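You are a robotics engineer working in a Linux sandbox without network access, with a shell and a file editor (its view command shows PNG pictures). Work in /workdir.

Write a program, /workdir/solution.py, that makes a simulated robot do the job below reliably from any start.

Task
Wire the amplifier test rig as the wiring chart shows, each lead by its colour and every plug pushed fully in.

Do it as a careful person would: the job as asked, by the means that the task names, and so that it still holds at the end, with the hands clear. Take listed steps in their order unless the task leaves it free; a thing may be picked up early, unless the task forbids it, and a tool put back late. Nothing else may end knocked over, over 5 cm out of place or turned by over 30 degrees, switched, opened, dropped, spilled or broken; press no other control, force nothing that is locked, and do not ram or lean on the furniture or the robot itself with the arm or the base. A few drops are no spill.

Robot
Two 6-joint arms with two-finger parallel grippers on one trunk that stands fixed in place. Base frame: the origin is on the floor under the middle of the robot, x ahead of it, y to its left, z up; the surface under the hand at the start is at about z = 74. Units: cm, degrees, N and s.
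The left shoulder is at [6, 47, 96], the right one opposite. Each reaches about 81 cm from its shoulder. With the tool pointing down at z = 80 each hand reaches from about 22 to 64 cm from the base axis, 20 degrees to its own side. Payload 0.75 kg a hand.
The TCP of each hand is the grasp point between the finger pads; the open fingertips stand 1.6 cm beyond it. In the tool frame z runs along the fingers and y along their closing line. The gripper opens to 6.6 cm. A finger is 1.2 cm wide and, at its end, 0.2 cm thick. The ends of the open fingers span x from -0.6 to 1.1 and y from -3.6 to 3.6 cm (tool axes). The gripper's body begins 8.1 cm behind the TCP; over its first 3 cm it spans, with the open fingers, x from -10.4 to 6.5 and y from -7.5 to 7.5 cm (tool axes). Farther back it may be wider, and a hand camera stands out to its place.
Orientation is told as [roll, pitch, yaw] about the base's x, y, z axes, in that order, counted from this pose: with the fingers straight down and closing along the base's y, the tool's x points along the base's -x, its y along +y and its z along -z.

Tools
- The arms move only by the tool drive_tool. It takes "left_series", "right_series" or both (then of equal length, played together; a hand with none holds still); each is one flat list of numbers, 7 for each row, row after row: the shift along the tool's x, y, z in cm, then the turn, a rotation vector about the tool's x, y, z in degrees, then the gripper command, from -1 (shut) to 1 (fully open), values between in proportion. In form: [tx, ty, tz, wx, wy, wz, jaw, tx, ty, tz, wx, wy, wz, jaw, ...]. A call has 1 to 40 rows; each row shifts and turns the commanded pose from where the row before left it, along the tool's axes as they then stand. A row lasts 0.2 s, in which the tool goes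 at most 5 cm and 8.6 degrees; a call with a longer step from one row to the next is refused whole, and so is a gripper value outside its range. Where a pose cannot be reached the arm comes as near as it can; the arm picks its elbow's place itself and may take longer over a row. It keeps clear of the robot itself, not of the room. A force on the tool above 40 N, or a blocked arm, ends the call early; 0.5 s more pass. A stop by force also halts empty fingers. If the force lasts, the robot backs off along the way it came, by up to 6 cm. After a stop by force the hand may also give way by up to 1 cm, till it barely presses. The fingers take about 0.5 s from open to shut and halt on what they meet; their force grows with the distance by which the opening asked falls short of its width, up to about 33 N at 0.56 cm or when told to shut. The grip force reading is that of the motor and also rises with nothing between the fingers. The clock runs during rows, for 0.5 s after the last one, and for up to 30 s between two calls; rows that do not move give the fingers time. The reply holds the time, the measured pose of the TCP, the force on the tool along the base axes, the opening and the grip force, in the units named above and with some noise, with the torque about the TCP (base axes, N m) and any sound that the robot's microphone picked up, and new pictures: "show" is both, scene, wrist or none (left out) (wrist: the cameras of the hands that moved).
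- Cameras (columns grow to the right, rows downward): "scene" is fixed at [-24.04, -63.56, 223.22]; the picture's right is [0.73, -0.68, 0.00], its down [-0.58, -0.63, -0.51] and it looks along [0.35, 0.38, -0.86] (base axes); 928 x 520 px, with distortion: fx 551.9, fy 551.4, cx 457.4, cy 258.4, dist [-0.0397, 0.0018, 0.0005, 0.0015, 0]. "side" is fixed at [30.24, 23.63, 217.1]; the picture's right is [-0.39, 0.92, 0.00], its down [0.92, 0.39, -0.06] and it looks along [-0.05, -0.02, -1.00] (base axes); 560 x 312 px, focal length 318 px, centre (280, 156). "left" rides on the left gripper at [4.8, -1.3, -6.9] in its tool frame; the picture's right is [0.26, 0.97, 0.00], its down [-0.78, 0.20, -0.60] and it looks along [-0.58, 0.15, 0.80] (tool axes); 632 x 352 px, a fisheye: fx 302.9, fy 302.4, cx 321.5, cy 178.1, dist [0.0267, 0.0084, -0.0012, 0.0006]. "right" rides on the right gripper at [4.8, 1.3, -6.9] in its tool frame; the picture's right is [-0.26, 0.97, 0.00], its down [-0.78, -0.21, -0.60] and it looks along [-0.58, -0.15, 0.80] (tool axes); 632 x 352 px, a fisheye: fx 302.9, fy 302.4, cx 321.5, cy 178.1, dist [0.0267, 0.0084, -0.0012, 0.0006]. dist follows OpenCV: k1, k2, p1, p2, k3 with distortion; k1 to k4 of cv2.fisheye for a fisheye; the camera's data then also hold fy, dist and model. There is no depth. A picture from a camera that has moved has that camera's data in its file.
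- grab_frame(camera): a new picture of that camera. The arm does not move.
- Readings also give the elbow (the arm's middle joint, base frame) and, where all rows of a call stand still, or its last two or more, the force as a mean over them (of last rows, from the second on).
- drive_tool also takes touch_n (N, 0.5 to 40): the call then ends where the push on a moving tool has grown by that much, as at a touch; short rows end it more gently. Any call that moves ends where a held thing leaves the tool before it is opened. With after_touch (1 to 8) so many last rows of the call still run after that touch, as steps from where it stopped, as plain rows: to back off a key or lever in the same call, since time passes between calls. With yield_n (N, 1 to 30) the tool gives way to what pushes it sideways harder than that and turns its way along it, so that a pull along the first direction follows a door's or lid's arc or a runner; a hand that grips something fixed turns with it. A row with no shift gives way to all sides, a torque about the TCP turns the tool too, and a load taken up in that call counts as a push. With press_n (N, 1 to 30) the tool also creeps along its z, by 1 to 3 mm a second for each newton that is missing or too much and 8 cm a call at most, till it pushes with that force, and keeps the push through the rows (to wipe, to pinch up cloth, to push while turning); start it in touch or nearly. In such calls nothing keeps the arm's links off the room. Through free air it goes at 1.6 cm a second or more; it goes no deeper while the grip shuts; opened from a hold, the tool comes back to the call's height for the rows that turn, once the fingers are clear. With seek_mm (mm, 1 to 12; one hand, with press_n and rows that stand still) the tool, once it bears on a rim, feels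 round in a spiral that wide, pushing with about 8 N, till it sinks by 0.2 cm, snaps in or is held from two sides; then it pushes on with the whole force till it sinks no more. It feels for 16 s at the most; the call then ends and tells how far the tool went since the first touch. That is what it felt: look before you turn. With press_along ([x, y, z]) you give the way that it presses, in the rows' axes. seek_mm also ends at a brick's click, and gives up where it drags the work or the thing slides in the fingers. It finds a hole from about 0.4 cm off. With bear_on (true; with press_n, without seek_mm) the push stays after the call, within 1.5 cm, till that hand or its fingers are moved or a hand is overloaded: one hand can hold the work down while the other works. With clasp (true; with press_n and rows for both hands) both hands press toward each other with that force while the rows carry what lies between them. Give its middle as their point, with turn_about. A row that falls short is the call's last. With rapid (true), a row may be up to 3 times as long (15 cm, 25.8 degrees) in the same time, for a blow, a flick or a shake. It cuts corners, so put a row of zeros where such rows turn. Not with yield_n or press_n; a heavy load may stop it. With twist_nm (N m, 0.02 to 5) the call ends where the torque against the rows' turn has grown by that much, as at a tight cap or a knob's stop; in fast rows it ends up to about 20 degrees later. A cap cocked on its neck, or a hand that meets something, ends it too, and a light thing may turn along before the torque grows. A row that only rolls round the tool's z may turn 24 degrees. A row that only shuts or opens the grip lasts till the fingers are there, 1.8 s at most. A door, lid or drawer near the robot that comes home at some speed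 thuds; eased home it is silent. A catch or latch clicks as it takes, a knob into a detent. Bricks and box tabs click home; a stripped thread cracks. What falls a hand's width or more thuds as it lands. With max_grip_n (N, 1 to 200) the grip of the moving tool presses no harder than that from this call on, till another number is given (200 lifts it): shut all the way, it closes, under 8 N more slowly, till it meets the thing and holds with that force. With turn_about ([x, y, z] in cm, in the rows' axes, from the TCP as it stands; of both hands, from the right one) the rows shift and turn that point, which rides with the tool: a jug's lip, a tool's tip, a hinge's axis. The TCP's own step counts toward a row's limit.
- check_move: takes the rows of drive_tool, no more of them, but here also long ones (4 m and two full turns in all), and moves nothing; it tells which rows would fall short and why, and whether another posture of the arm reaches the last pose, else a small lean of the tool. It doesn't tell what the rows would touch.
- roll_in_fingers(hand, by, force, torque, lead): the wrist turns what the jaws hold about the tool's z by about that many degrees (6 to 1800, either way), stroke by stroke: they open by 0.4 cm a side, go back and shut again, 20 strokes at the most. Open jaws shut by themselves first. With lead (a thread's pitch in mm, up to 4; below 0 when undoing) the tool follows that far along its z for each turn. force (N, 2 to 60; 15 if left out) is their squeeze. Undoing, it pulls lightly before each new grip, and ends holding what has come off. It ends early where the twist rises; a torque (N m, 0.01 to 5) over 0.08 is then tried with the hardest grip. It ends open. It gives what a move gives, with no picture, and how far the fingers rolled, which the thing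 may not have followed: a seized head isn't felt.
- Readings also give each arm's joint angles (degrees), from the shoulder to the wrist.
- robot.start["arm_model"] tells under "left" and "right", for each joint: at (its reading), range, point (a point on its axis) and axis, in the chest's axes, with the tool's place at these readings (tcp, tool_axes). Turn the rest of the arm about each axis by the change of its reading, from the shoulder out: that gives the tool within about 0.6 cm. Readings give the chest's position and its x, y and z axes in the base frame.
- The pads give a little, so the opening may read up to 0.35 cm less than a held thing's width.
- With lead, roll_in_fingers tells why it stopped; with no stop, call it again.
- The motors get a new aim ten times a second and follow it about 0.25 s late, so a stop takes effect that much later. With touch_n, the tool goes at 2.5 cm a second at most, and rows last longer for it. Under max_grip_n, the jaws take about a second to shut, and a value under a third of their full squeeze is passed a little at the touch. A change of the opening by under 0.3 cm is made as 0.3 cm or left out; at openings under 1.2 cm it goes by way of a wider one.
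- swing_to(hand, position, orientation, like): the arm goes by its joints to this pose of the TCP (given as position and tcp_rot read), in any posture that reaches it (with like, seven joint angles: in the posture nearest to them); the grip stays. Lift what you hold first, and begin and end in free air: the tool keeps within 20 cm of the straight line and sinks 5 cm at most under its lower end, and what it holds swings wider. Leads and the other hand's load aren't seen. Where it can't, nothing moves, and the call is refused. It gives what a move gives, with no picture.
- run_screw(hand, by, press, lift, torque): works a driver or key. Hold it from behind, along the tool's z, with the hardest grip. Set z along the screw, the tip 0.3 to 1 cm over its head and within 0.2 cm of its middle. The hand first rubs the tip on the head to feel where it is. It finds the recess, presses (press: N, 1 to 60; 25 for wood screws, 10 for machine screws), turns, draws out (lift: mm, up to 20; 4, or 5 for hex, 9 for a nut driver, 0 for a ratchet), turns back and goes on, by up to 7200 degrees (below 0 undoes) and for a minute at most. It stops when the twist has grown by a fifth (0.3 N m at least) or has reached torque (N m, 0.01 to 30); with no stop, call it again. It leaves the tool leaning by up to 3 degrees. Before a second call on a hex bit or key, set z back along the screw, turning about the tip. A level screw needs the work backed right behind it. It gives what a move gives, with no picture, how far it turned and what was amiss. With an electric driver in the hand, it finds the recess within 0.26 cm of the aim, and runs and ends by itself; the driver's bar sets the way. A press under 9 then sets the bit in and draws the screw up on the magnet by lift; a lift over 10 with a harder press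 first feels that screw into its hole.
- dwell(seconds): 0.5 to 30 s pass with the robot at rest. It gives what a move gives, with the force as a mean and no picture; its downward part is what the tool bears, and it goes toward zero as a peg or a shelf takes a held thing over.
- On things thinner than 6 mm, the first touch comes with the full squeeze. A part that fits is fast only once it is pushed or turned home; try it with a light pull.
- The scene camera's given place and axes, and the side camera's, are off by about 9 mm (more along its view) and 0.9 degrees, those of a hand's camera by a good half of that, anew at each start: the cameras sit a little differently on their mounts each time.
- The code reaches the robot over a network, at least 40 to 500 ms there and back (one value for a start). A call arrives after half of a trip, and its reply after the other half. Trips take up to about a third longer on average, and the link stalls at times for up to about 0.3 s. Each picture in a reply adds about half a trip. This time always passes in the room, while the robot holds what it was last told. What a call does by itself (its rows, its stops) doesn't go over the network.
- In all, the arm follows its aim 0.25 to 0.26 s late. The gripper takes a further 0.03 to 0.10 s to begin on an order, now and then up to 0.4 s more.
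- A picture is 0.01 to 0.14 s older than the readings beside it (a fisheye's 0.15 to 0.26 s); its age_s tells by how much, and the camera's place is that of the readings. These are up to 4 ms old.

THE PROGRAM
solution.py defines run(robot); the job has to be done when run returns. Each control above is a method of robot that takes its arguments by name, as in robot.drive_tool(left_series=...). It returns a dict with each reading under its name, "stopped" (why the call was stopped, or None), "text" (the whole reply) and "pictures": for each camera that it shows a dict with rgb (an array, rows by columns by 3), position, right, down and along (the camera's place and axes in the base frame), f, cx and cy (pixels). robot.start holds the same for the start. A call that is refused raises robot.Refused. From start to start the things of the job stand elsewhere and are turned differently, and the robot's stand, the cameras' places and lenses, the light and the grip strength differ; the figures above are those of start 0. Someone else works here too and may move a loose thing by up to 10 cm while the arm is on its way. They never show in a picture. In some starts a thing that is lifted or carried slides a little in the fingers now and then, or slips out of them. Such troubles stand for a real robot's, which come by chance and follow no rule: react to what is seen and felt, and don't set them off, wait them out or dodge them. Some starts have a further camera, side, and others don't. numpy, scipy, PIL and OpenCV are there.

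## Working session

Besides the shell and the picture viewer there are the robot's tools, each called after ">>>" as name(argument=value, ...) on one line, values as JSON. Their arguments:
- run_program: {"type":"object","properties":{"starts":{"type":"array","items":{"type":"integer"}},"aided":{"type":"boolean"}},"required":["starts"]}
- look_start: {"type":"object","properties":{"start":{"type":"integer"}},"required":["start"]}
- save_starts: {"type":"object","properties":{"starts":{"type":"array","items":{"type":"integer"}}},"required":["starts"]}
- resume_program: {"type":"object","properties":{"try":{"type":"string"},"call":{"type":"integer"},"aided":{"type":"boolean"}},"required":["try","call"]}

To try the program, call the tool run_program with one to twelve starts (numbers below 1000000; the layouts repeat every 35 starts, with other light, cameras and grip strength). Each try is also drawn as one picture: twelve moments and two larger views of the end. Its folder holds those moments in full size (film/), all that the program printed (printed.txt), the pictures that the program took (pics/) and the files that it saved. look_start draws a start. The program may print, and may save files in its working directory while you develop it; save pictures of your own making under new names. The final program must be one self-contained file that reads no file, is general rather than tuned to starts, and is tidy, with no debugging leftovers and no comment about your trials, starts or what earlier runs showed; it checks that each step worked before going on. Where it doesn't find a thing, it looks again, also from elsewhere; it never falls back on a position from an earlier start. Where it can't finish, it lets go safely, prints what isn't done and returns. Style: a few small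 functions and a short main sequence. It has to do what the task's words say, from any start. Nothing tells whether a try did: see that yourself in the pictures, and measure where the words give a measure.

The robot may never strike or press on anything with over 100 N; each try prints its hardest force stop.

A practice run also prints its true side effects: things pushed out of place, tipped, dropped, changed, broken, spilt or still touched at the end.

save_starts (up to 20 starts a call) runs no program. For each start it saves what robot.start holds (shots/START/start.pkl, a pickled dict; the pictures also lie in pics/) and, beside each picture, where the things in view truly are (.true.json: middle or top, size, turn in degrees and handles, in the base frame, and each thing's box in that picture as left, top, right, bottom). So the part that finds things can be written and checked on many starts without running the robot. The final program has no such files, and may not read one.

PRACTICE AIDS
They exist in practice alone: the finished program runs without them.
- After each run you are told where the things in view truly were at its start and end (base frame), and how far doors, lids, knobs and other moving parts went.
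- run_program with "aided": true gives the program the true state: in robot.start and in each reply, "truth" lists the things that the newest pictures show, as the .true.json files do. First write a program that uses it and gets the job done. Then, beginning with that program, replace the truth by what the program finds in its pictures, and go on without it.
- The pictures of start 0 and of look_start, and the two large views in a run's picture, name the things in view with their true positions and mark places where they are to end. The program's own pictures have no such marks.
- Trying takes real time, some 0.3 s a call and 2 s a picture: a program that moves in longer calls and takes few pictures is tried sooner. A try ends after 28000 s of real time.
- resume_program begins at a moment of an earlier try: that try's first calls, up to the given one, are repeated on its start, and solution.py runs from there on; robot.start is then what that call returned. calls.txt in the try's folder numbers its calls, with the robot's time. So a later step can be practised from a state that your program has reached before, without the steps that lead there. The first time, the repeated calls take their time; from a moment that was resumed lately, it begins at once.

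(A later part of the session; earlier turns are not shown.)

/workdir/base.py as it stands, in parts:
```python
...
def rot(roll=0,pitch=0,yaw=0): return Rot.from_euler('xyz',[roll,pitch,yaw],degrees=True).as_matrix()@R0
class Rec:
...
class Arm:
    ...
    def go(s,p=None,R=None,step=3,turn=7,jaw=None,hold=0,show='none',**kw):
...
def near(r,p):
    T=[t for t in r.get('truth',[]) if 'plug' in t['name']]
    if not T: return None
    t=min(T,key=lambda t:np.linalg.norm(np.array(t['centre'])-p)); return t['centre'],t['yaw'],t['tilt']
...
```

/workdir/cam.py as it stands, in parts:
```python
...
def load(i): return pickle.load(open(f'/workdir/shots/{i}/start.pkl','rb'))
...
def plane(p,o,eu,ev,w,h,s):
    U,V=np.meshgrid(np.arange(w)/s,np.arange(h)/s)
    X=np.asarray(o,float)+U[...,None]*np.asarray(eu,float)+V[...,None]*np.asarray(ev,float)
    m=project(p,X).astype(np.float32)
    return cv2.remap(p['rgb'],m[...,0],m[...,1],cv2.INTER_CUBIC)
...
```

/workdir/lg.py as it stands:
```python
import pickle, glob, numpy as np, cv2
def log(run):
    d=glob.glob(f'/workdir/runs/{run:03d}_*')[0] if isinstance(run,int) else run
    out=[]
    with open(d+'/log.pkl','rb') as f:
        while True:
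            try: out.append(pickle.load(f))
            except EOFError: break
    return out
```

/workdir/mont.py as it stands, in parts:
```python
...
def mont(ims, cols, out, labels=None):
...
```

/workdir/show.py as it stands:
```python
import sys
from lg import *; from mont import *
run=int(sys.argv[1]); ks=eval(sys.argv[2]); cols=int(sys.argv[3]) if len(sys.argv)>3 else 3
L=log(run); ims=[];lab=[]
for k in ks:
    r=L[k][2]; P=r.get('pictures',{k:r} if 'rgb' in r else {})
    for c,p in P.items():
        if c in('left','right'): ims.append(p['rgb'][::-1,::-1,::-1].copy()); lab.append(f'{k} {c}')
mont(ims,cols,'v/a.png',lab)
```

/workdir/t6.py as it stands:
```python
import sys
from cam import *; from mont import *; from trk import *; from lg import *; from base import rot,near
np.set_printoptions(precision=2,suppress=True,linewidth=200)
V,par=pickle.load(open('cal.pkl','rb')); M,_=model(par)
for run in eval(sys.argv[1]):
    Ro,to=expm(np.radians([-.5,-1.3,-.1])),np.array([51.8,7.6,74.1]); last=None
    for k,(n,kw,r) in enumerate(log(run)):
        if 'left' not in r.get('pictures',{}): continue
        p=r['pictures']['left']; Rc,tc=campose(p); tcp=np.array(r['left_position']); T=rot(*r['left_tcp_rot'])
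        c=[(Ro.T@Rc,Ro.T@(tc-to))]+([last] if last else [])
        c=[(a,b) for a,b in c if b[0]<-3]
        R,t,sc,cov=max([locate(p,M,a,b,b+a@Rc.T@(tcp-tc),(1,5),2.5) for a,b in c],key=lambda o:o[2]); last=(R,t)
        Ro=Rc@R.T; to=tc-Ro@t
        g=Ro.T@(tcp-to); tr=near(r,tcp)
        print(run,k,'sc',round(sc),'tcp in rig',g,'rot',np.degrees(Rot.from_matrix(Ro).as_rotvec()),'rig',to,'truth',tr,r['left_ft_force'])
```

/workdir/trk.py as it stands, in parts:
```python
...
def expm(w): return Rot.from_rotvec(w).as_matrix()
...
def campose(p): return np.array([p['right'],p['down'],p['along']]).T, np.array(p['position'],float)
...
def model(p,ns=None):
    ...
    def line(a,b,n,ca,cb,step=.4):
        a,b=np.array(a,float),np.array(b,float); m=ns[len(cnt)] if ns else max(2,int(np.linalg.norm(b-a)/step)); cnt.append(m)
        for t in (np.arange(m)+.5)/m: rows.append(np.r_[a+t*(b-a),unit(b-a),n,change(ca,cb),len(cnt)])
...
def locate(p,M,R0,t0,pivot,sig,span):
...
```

```bash
cd /workdir; cat runs/010_start0/calls.txt | cut -c1-150; python t6.py "(10,)"; python - <<'E'
from lg import *
L=log(10); print(L[-1][2]['text'])
print(L[-2][2]['text'])
import json; print(json.dumps(L[-2][2]['truth'])[:1500])
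E
```

```text
1 3.9 s drive_tool
2 5.9 s drive_tool
3 7.7 s drive_tool
4 9.5 s drive_tool
5 11.2 s drive_tool
6 13.0 s drive_tool
7 14.8 s drive_tool
8 16.2 s drive_tool
9 17.7 s drive_tool
10 19.5 s drive_tool
11 20.9 s drive_tool
12 22.9 s drive_tool
13 24.6 s drive_tool
14 28.7 s drive_tool
15 31.9 s drive_tool
16 33.4 s drive_tool
17 35.4 s drive_tool
18 37.2 s drive_tool
19 39.1 s drive_tool
20 40.7 s drive_tool
21 42.3 s drive_tool
22 43.9 s drive_tool
23 45.6 s drive_tool
24 47.2 s drive_tool
25 48.8 s drive_tool
26 50.4 s drive_tool
27 52.1 s drive_tool
28 53.7 s drive_tool
29 54.9 s drive_tool
10 0 sc 141 tcp in rig [-14.25  31.69   8.45] rot [-0.47 -1.43 -0.25] rig [51.96  7.49 74.42] truth ([38.5, 39.1, 80.9], -90.0, 90) [-8.9, 5.1, 3.9]
10 2 sc 210 tcp in rig [-11.13   2.72   6.33] rot [-0.57 -0.87 -0.89] rig [51.88  7.85 73.88] truth ([41.6, 10.6, 78.8], -90.0, 90) [-10.8, 11.9, 3.1]
10 3 sc 216 tcp in rig [-8.71  2.49  5.74] rot [-0.63 -0.57 -0.92] rig [51.85  7.87 73.92] truth ([44.0, 10.4, 78.3], -90.0, 90) [-10.2, 11.9, 3.5]
10 4 sc 231 tcp in rig [-6.75  2.5   5.7 ] rot [-0.64 -0.25 -0.89] rig [51.87  7.88 73.93] truth ([46.0, 10.4, 78.3], -90.0, 90) [-10.9, 12.2, 2.9]
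10 5 sc 246 tcp in rig [-5.3   2.5   5.67] rot [-0.67  0.09 -0.92] rig [51.87  7.88 73.94] truth ([47.5, 10.3, 78.3], -90.0, 90) [-10.9, 12.0, 2.3]
10 6 sc 247 tcp in rig [-4.51  2.62  5.65] rot [-0.69  0.11 -0.92] rig [51.83  7.9  73.94] truth ([48.2, 10.5, 78.3], -90.0, 90) [-12.1, 13.3, 2.6]
10 7 sc 245 tcp in rig [-4.14  2.63  5.66] rot [-0.68 -0.01 -0.95] rig [51.85  7.91 73.95] truth ([48.6, 10.5, 78.3], -90.0, 90) [-11.9, 13.1, 2.3]
10 8 sc 235 tcp in rig [-3.84  2.44  5.67] rot [-0.72 -0.   -0.98] rig [51.85  7.92 73.94] truth ([48.9, 10.3, 78.3], -90.0, 90) [-12.4, 12.0, 2.0]
10 9 sc 237 tcp in rig [-3.65  2.42  5.68] rot [-0.7   0.05 -1.  ] rig [51.85  7.92 73.92] truth ([49.1, 10.3, 78.3], -90.0, 90) [-16.2, 13.3, 3.7]
10 10 sc 234 tcp in rig [-3.38  2.39  5.7 ] rot [-0.75 -0.08 -1.01] rig [51.89  7.92 73.92] truth ([49.4, 10.3, 78.3], -90.0, 90) [-17.2, 14.3, 4.9]
10 11 sc 232 tcp in rig [-3.14  2.38  5.71] rot [-0.74  0.02 -0.99] rig [51.86  7.91 73.92] truth ([49.6, 10.3, 78.3], -90.0, 90) [-18.8, 14.9, 4.8]
10 12 sc 222 tcp in rig [-3.03  2.39  5.69] rot [-0.75  0.2  -0.99] rig [51.87  7.9  73.91] truth ([49.7, 10.3, 78.3], -89.0, 90) [-22.2, 17.9, 6.3]
10 13 sc 227 tcp in rig [-2.93  2.35  5.68] rot [-0.76 -0.02 -1.45] rig [52.17  7.88 73.91] truth ([50.1, 10.2, 78.3], -89.0, 90) [-22.2, 16.0, 5.4]
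10 14 sc 232 tcp in rig [-2.92  2.33  5.7 ] rot [-0.78 -0.02 -1.47] rig [52.19  7.89 73.88] truth ([50.1, 10.2, 78.3], -89.0, 90) [-27.9, 20.9, 10.2]
10 15 sc 239 tcp in rig [-2.9   2.29  5.65] rot [-0.77  0.02 -1.45] rig [52.16  7.91 73.91] truth ([50.1, 10.2, 78.3], -89.0, 91) [-2.1, 0.5, 4.9]
time: 54.9
left_position: [49.32, 10.35, 79.53]
left_tcp_rot: [1.2, -23.6, -0.3]
left_ft_force: [-2.1, 0.5, 4.9]
left_torque: [-0.26, -0.14, -0.03]
left_gripper_width: 1.02
left_gripper_force: 32.8
left_joint angles: [46.4, 44.8, 0.0, 75.9, -24.8, 46.2, 61.5]
left_elbow: [23.49, 28.7, 113.1]
right_position: [40.38, -57.95, 96.67]
right_tcp_rot: [0.7, 2.1, 0.0]
right_ft_force: [-0.4, 0.0, 0.6]
right_torque: [0.01, 0.01, 0.01]
right_gripper_width: 6.59
right_gripper_force: 0.1
right_joint angles: [-17.7, 4.3, 0.0, 102.8, 0.0, 75.1, -17.7]
right_elbow: [13.8, -49.51, 125.49]
left joints allow a turn about the tool's z of: [230.0, -110.0]
chest position: [-0.04, -0.0, 96.0]
chest axes: [[1.0, 0.0, 0.0003], [0.0, 1.0, -0.0001], [-0.0003, 0.0001, 1.0]]
stops so far: 1, the hardest at 40 N
stopped in row 2 (left hand): the force on the tool passed its limit at 40 N (the readings are from after the stop); the commanded pose is now the measured one
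time: 53.7
left_position: [49.33, 10.37, 79.55]
left_tcp_rot: [0.9, -24.0, -0.3]
left_ft_force: [-27.9, 20.9, 10.2]
left_mean force: [-28.3, 20.7, 9.26]
left_torque: [-0.16, -0.23, -0.05]
left_gripper_width: 1.02
left_gripper_force: 33.4
left_joint angles: [46.3, 44.5, 0.0, 76.4, -25.1, 45.5, 61.8]
left_elbow: [23.52, 28.71, 113.19]
right_position: [40.38, -57.94, 96.67]
right_tcp_rot: [0.7, 2.1, 0.0]
right_ft_force: [0.3, -0.6, -0.2]
right_mean force: [0.39, -0.01, -0.31]
right_torque: [0.01, 0.02, 0.03]
right_gripper_width: 6.59
right_gripper_force: 0.0
right_joint angles: [-17.7, 4.3, 0.0, 102.8, 0.0, 75.1, -17.7]
right_elbow: [13.8, -49.51, 125.49]
left joints allow a turn about the tool's z of: [230.0, -110.0]
chest position: [-0.05, -0.0, 96.0]
chest axes: [[1.0, 0.0, 0.0005], [0.0, 1.0, -0.0001], [-0.0005, 0.0001, 1.0]]
[{"name": "patch lead", "centre": [36.1, 70.9, 74.2], "corners": [[32.9, 77.2, 74.2], [36.0, 62.0, 74.6], [39.7, 62.8, 74.6], [36.1, 78.1, 74.2]], "top_z": 74.6}, {"name": "patch lead", "centre": [23.2, 85.1, 74.2], "corners": [[19.0, 91.0, 73.8], [25.0, 76.4, 74.6], [28.4, 77.9, 74.6], [22.2, 92.3, 74.0]], "top_z": 74.6}, {"name": "banana plug", "centre": [25.9, 74.1, 74.6], "size": [1.1, 1.1, 5.1], "yaw": -158.0, "tilt": 90, "foot_top_z": [74.0, 75.1]}, {"name": "banana plug", "centre": [29.4, 75.6, 74.6], "size": [1.1, 1.1, 5.1], "yaw": -157.0, "tilt": 90, "foot_top_z": [74.0, 75.1]}, {"name": "patch lead", "centre": [35.6, 12.5, 75.2], "corners": [[29.7, 9.6, 74.2], [32.5, 6.9, 74.3], [47.6, 10.2, 78.3], [34.6, 24.3, 74.6]], "top_z": 78.3}, {"name": "banana plug", "centre": [50.1, 10.2, 78.3], "size": [1.1, 1.1, 5.1], "yaw": -89.0, "tilt": 90, "foot_top_z": [77.7, 78.9]}, {"name": "patch lead", "centre": [34.0, -70.1, 74.2], "corners": [[28.1,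 -73.7, 74.2], [30.6, -76.0, 74.2], [39.9, -63.2, 74.6], [39.8, -62.8, 74.6]], "top_z": 74.6}, {"name": "jack plug", "centre": [35.7, -60.9, 74.6], "size": [1.1, 1.1, 4.9], "yaw": 8.0, "tilt": 90, "foot_top_z": [74.0, 75.1]}, {"name": "jack plug", "centre": [39.5, -60.4, 74.6], "size": [1.1, 1.1, 4.9], "yaw": 8.0, "tilt": 90, "foot_top_z": [74.0, 75.1]}, {"name": "patch lead", "centre": [25.6, -58.8, 74.2], "corners": [[23.6, -65.8, 74.2], [26.9, -66.2, 74.2], [28.0, -50.2, 74.6], [24.2, -50.0, 74.6]], "top_z": 74.6}, {"name": "banan
```

```bash
cd /workdir; cat base.py > solution.py; cat >> solution.py <<'E'
def run(robot):
    robot=Rec(robot)
    L=Arm(robot,'left'); L.jaw=-1
    L.go(L.cp,jaw=-0.3,hold=4,show='wrist')
    L.go(L.cp+[-1,0,4],hold=2,show='wrist')
    L.go([47,10.3,85],rot(0,-25,0),jaw=1,hold=2,show='wrist')
    for p,R in (([49,12,82.5],rot(0,-20,-60)),([50,13,81.5],rot(0,-20,-80)),([49.5,11,83],rot(0,-10,-80))):
        L.go(p,R,hold=3,show='wrist'); print(near(L.last,L.p))
E
```

```text
(no output)
```

>>> resume_program(try="010_start0", call=29, aided=true)

```text
start 0: the program ran to its end; ended at 67 s after 6 calls; force stops 1, the hardest at 40 N; side effects: none; picture: runs/011_start0/film.png
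truly, at the start (base frame, cm): patch lead middle [36.1, 70.9, 74.2]; banana plug middle [36.5, 59.5, 74.6], turned -168.0 degrees; banana plug middle [40.2, 60.3, 74.6], turned -168.0 degrees; patch lead middle [23.2, 85.1, 74.2]; banana plug middle [26.0, 74.1, 74.6], turned -156.0 degrees; banana plug middle [29.4, 75.7, 74.6], turned -156.0 degrees; patch lead middle [32.1, 69.8, 74.4]; banana plug middle [29.0, 58.7, 74.6], turned 178.0 degrees; banana plug middle [32.8, 58.6, 74.6], turned 178.0 degrees; patch lead middle [34.0, -70.1, 74.2]; jack plug middle [35.7, -60.9, 74.6], turned 8.0 degrees; jack plug middle [39.5, -60.4, 74.6], turned 8.0 degrees; patch lead middle [25.6, -58.8, 74.2]; banana plug middle [24.3, -47.5, 74.6], turned -3.0 degrees; banana plug middle [28.1, -47.7, 74.6], turned -3.0 degrees; patch lead middle [43.2, -60.8, 74.2]
truly, at the end (base frame, cm): patch lead middle [36.1, 70.9, 74.2]; banana plug middle [36.5, 59.5, 74.6], turned -168.0 degrees; patch lead middle [23.2, 85.1, 74.2]; banana plug middle [25.9, 74.1, 74.6], turned -158.0 degrees; banana plug middle [29.4, 75.6, 74.6], turned -157.0 degrees; patch lead middle [35.6, 12.6, 75.2]; banana plug middle [50.1, 10.3, 78.3], turned -90.0 degrees; banana plug middle [35.1, 26.8, 74.6], turned -12.0 degrees; patch lead middle [34.0, -70.1, 74.2]; jack plug middle [35.7, -60.9, 74.6], turned 8.0 degrees; jack plug middle [39.5, -60.4, 74.6], turned 8.0 degrees; patch lead middle [25.6, -58.8, 74.2]; banana plug middle [24.3, -47.5, 74.6], turned -3.0 degrees; banana plug middle [28.1, -47.7, 74.6], turned -3.0 degrees; patch lead middle [43.2, -60.8, 74.2]; banana plug middle [41.2, -49.6, 74.6], turned 0.0 degrees
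left t 57.1 cmd [49.25 10.4  79.44] err [ 0.01 -0.01  0.02] rerr [0.  0.  0.1] F [-3.7  4.2  0.2] w 2.34 None
left t 58.7 cmd [48.25 10.4  83.44] err [ 0.01  0.19 -1.26] rerr [0.7 0.6 0.2] F [ 13.3 -13.9  -6.3] w 2.34 None
left t 60.1 cmd [47.  10.3 85. ] err [-0.05  0.2  -1.3 ] rerr [1.1 1.  0.4] F [ 12.4 -13.6  -4.1] w 6.59 None
left t 63.4 cmd [49.  12.  82.5] err [-0.12 -0.15  0.62] rerr [-0.4 -0.1  0.2] F [-14.3   9.6   0.9] w 6.59 None
([50.1, 10.3, 78.3], -90.0, 91)
left t 65.4 cmd [50.  13.  81.5] err [-0.17 -0.23  0.95] rerr [-0.5 -0.2  0.1] F [-17.3   8.5   4.3] w 6.56 None
([50.1, 10.3, 78.3], -90.0, 91)
left t 67.2 cmd [49.5 11.  83. ] err [0.06 0.16 0.55] rerr [-0.4 -0.3  0.3] F [-8.5  6.3  2.5] w 6.59 None
([50.1, 10.3, 78.3], -90.0, 91)
```

```bash
cd /workdir; python show.py 11 "[1,2,3,4,5,6]" 3
```

```text
(no output)
```

View /workdir/v/a.png

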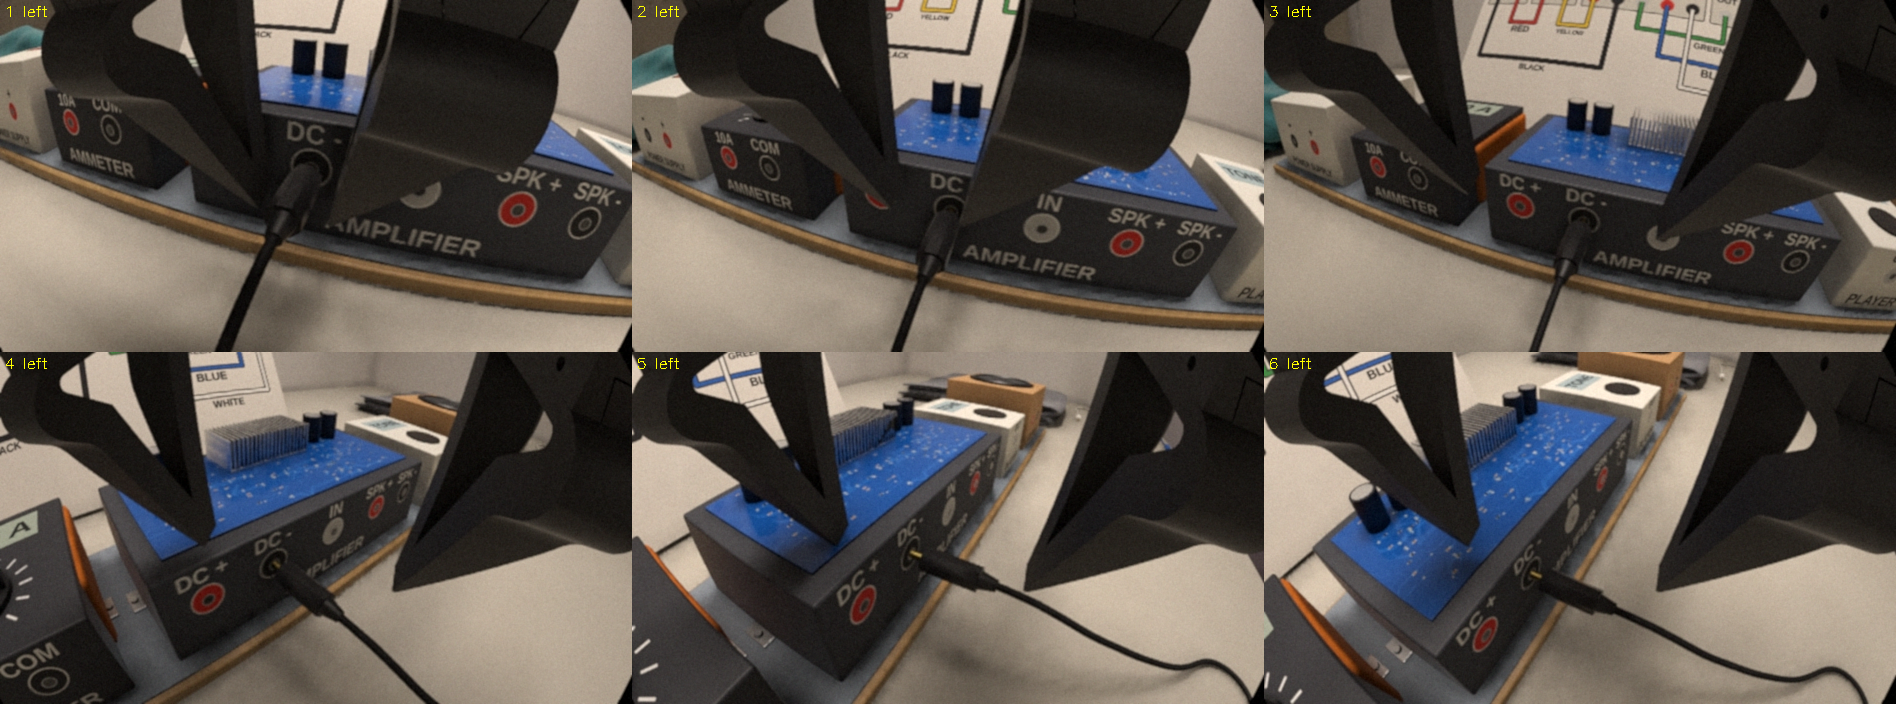

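```bash
cd /workdir; cat > t7.py <<'E'
import sys
from cam import *; from mont import *; from trk import *; from lg import *; from base import rot,near
np.set_printoptions(precision=2,suppress=True,linewidth=200)
V,par=pickle.load(open('cal.pkl','rb')); M,_=model(par)
run,ks,y=int(sys.argv[1]),eval(sys.argv[2]),float(sys.argv[3])
Ro,to=expm(np.radians([-.5,-.5,-1.1])),np.array([52.1,7.8,74.0]); ims=[]
for k in ks:
    r=log(run)[k][2]
    p=[p for c,p in r['pictures'].items() if c in('left','right')][0]; Rc,tc=campose(p); tcp=np.array(r['left_position'])
    a,b=Ro.T@Rc,Ro.T@(tc-to)
    R,t,sc,cov=locate(p,M,a,b,b+a@Rc.T@(tcp-tc),(1,5),2.5); print(k,sc,t)
    q=dict(p,position=t,right=R[:,0],down=R[:,1],along=R[:,2])
    im=plane(q,[-5,y+2,4.3],[1,0,0],[0,-1,0],700,400,100)[...,::-1]; im=(255*(im/255)**.6).astype(np.uint8).copy()
    for x in range(0,700,50): cv2.line(im,(x,0),(x,30 if x%100==0 else 15),(0,255,255),1)
    cv2.line(im,(500,0),(500,150),(0,255,0),1); ims.append(im)
mont(ims,2,'v/a.png')
E
python t7.py 11 "[4,5,6]" 2.96
```

```text
4 175.5751829426397 [-8.41  9.67 14.23]
5 211.84653004248545 [-5.2  12.15 13.43]
6 216.89675351499002 [-5.22  9.57 15.72]
```

View /workdir/v/a.png

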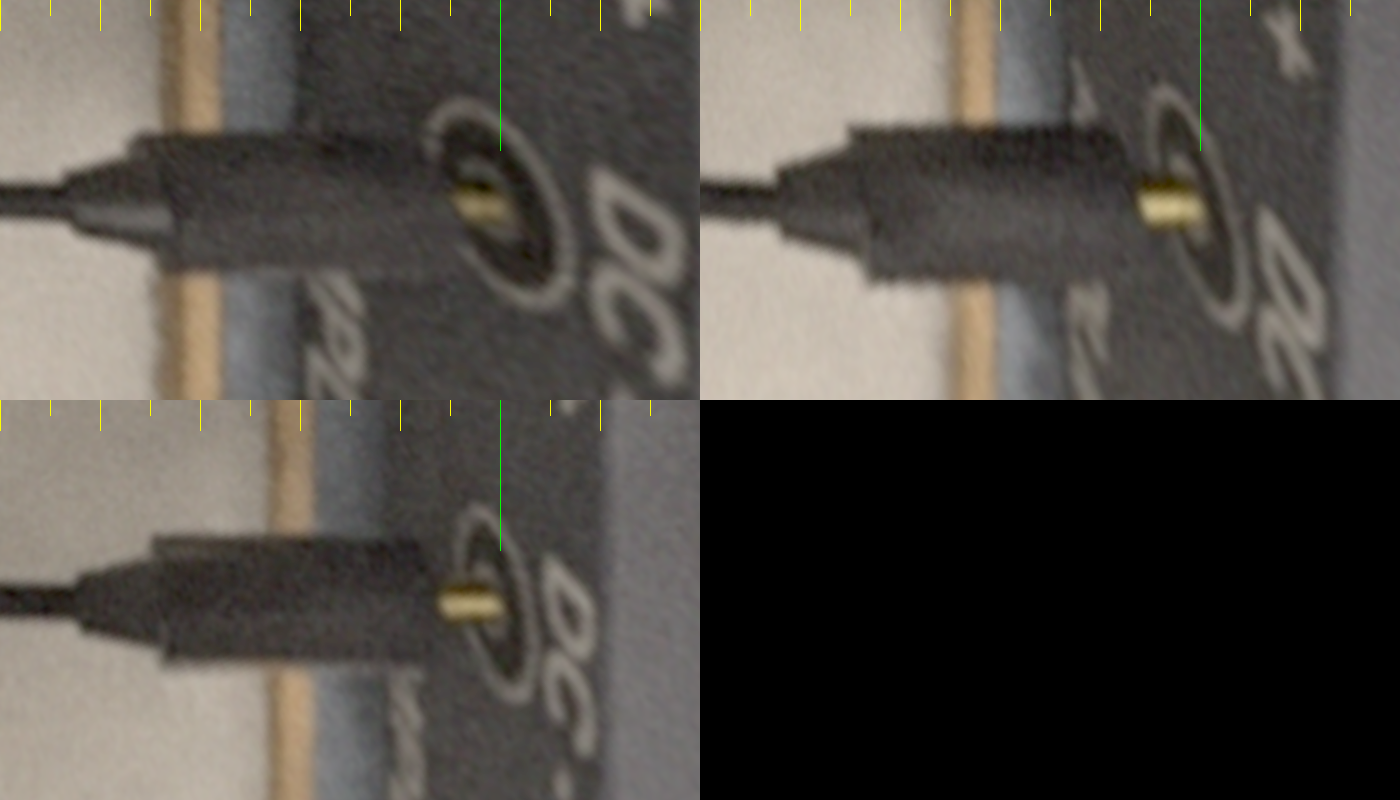

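```bash
cd /workdir; python show.py 6 "[2,3,4,5,6,19,20,21,22]" 3; python t6.py "(7,9)" | cut -c1-170
```

```text
7 0 sc 99 tcp in rig [-5.18 31.59  5.87] rot [-0.56 -1.32 -0.18] rig [51.91  7.67 74.43] truth ([47.5, 39.1, 78.5], -90.0, 89) [-7.3, 2.2, 1.1]
7 6 sc 102 tcp in rig [-4.43 31.47  6.19] rot [-0.48 -1.06 -0.16] rig [51.95  7.71 74.39] truth ([48.3, 39.0, 78.8], -90.0, 90) [-12.2, 2.7, 2.7]
7 8 sc 96 tcp in rig [-4.02 31.44  6.1 ] rot [-0.54 -0.92 -0.3 ] rig [51.97  7.7  74.38] truth ([48.8, 39.0, 78.7], -90.0, 89) [-17.1, 2.6, 4.6]
7 10 sc 88 tcp in rig [-3.47 31.47  5.73] rot [-0.52 -0.81 -0.3 ] rig [51.96  7.69 74.41] truth ([49.3, 39.0, 78.4], -90.0, 89) [-19.1, 3.4, 2.9]
7 12 sc 82 tcp in rig [-2.94 31.46  5.81] rot [-0.65 -0.88 -0.53] rig [52.11  7.68 74.41] truth ([50.1, 39.0, 78.4], -90.0, 89) [-18.4, 2.5, 3.6]
7 14 sc 86 tcp in rig [-2.9  31.42  5.73] rot [-0.63 -0.96 -1.27] rig [52.57  7.67 74.41] truth ([51.0, 39.0, 78.4], -90.0, 90) [-18.5, 2.7, 2.7]
7 16 sc 87 tcp in rig [-2.88 31.38  5.7 ] rot [-0.6  -1.13 -1.8 ] rig [52.9   7.68 74.42] truth ([51.6, 39.0, 78.3], -90.0, 90) [-19.6, 2.9, 2.4]
7 18 sc 87 tcp in rig [-2.85 31.37  5.67] rot [-0.61 -1.01 -2.49] rig [53.37  7.64 74.4 ] truth ([52.5, 38.9, 78.3], -90.0, 91) [-19.8, 2.1, 2.7]
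9 10 sc 101 tcp in rig [-4.29 31.42  6.18] rot [-0.58 -1.1  -0.27] rig [51.93  7.69 74.38] truth ([48.4, 38.9, 78.8], -90.0, 90) [-12.6, 2.1, 3.8]
9 12 sc 94 tcp in rig [-3.96 31.34  6.03] rot [-0.58 -1.12 -0.3 ] rig [51.96  7.71 74.33] truth ([48.7, 38.9, 78.7], -90.0, 92) [-25.4, 3.4, 10.0]
9 14 sc 97 tcp in rig [-3.96 31.33  5.77] rot [-0.56 -1.01 -1.15] rig [52.56  7.65 74.39] truth ([49.8, 38.9, 78.5], -90.0, 94) [-20.0, 1.9, 4.7]
9 16 sc 93 tcp in rig [-3.92 31.26  5.72] rot [-0.53 -1.22 -1.79] rig [53.1   7.66 74.4 ] truth ([50.7, 38.8, 78.4], -90.0, 94) [-20.5, 2.3, 2.7]
9 18 sc 91 tcp in rig [-3.18 31.37  5.49] rot [-0.68 -0.99 -2.02] rig [53.03  7.65 74.43] truth ([51.6, 38.9, 78.2], -90.0, 94) [-22.3, 3.3, 3.1]
9 20 sc 86 tcp in rig [-3.01 31.37  5.52] rot [-0.62 -1.11 -2.77] rig [53.53  7.61 74.39] truth ([52.6, 38.9, 78.2], -91.0, 93) [-22.2, 1.1, 2.0]
```

View /workdir/v/a.png

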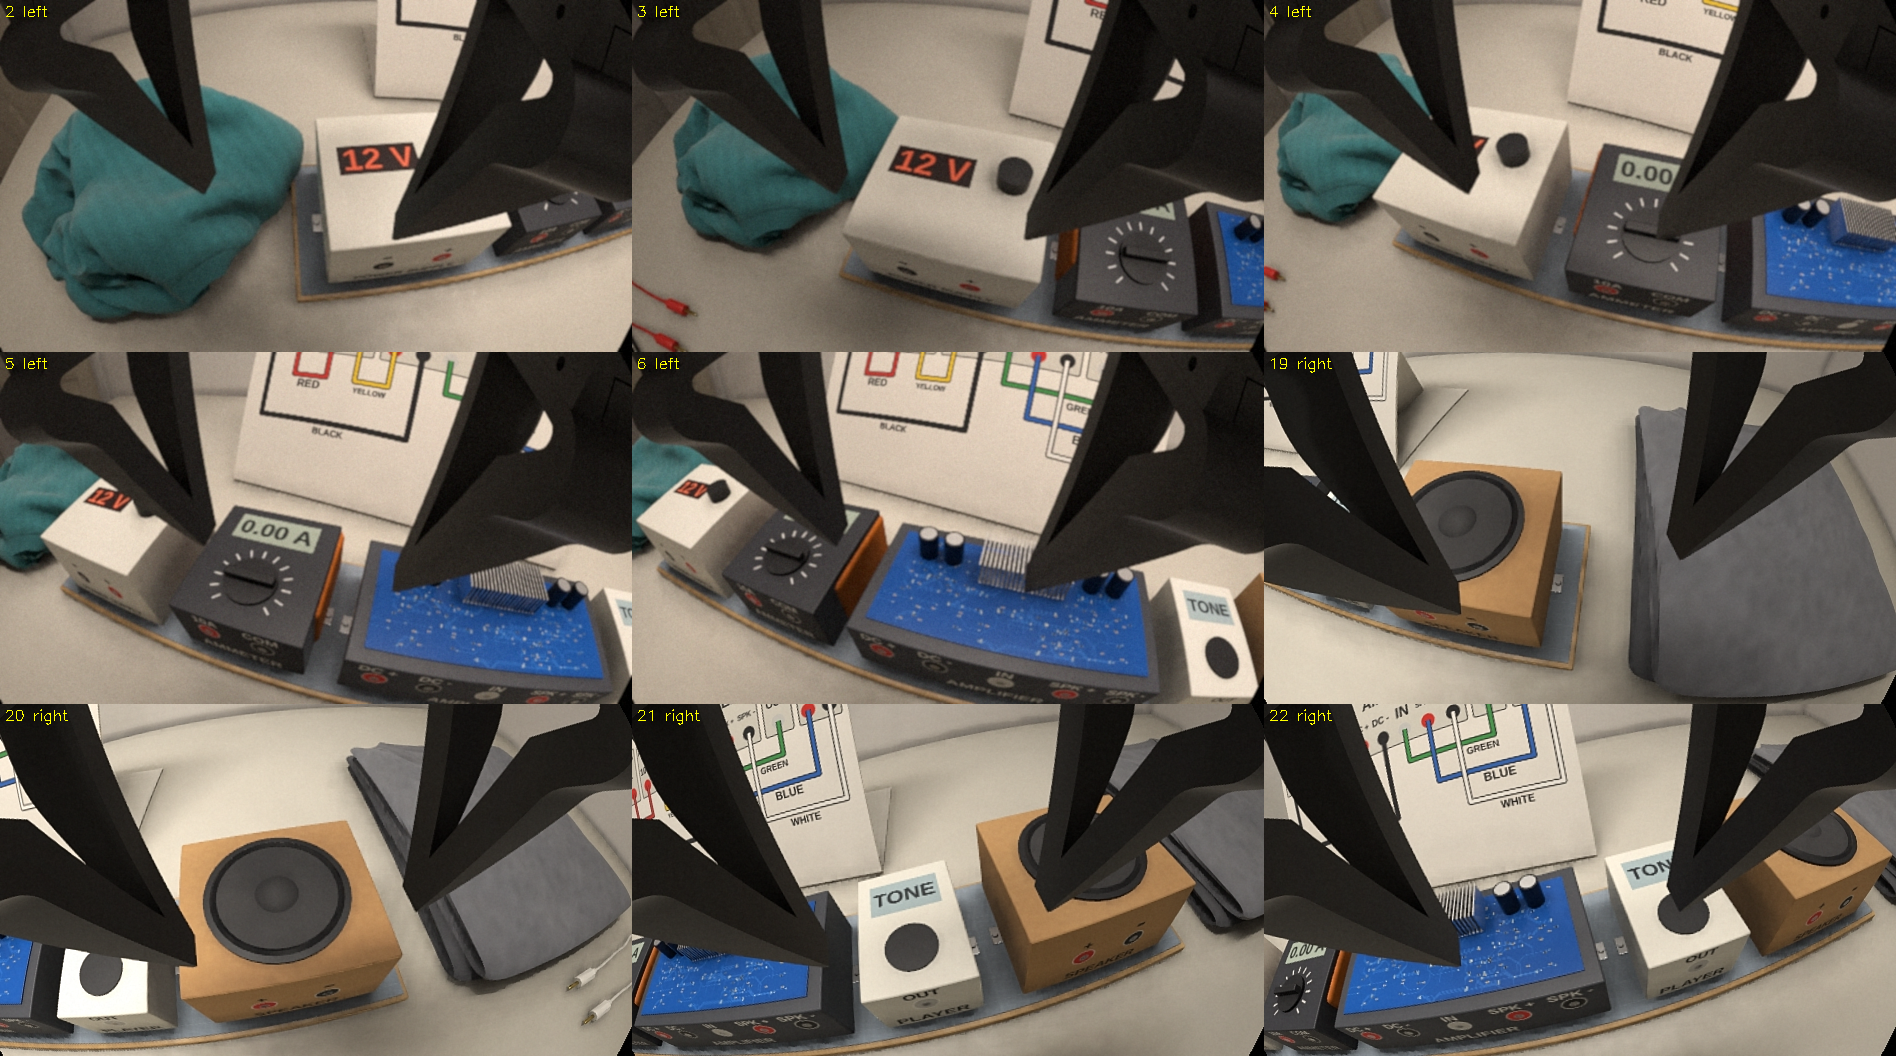

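```bash
cd /workdir; cat > t8.py <<'E'
import sys
from cam import *; from mont import *; from trk import *; from lg import *; from base import rot,near
np.set_printoptions(precision=2,suppress=True,linewidth=200)
V,par=pickle.load(open('cal.pkl','rb')); M,_=model(par)
Ro,to=expm(np.radians([0,0,0])),np.array([51.5,7.6,74.0]); ims=[]; L=log(6)
for k,y,z in ((3,30,8.25),(5,16,6.26),(6,0,6.3),(22,-8,6.3),(21,-17,6.22),(20,-30,8.23)):
    r=L[k][2]; s=[c for c in r['pictures'] if c in('left','right')][0]
    p=r['pictures'][s]; Rc,tc=campose(p); tcp=np.array(r[s+'_position'])
    a,b=Ro.T@Rc,Ro.T@(tc-to)
    R,t,sc,cov=locate(p,M,a,b,b+a@Rc.T@(tcp-tc),(1,5),2.5); print(k,sc,t)
    q=dict(p,position=t,right=R[:,0],down=R[:,1],along=R[:,2])
    im=plane(q,[14,y+10,z],[0,-1,0],[-1,0,0],600,480,30)[...,::-1]; im=(255*(im/255)**.7).astype(np.uint8).copy()
    for x in range(-2,15):
        cv2.line(im,(0,(14-x)*30),(600 if x%5==0 else 20,(14-x)*30),(0,255,255),1); cv2.putText(im,str(x),(22,(14-x)*30),0,.4,(0,255,255))
    for j in range(-10,11,2): cv2.putText(im,str(y+j),((10-j)*30-5,470),0,.4,(0,0,255))
    ims.append(im)
mont(ims,3,'v/a.png')
E
python t8.py
```

```text
3 132.5350127426801 [-5.47 27.17 24.38]
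5 217.60642706662384 [-6.85  9.04 23.26]
6 229.95587031616236 [-6.67  0.75 22.9 ]
22 292.39333043910017 [ -7.39 -10.8   22.22]
21 236.30631084272343 [ -7.2  -19.79  21.86]
20 176.27234254601552 [ -4.54 -28.89  23.32]
```

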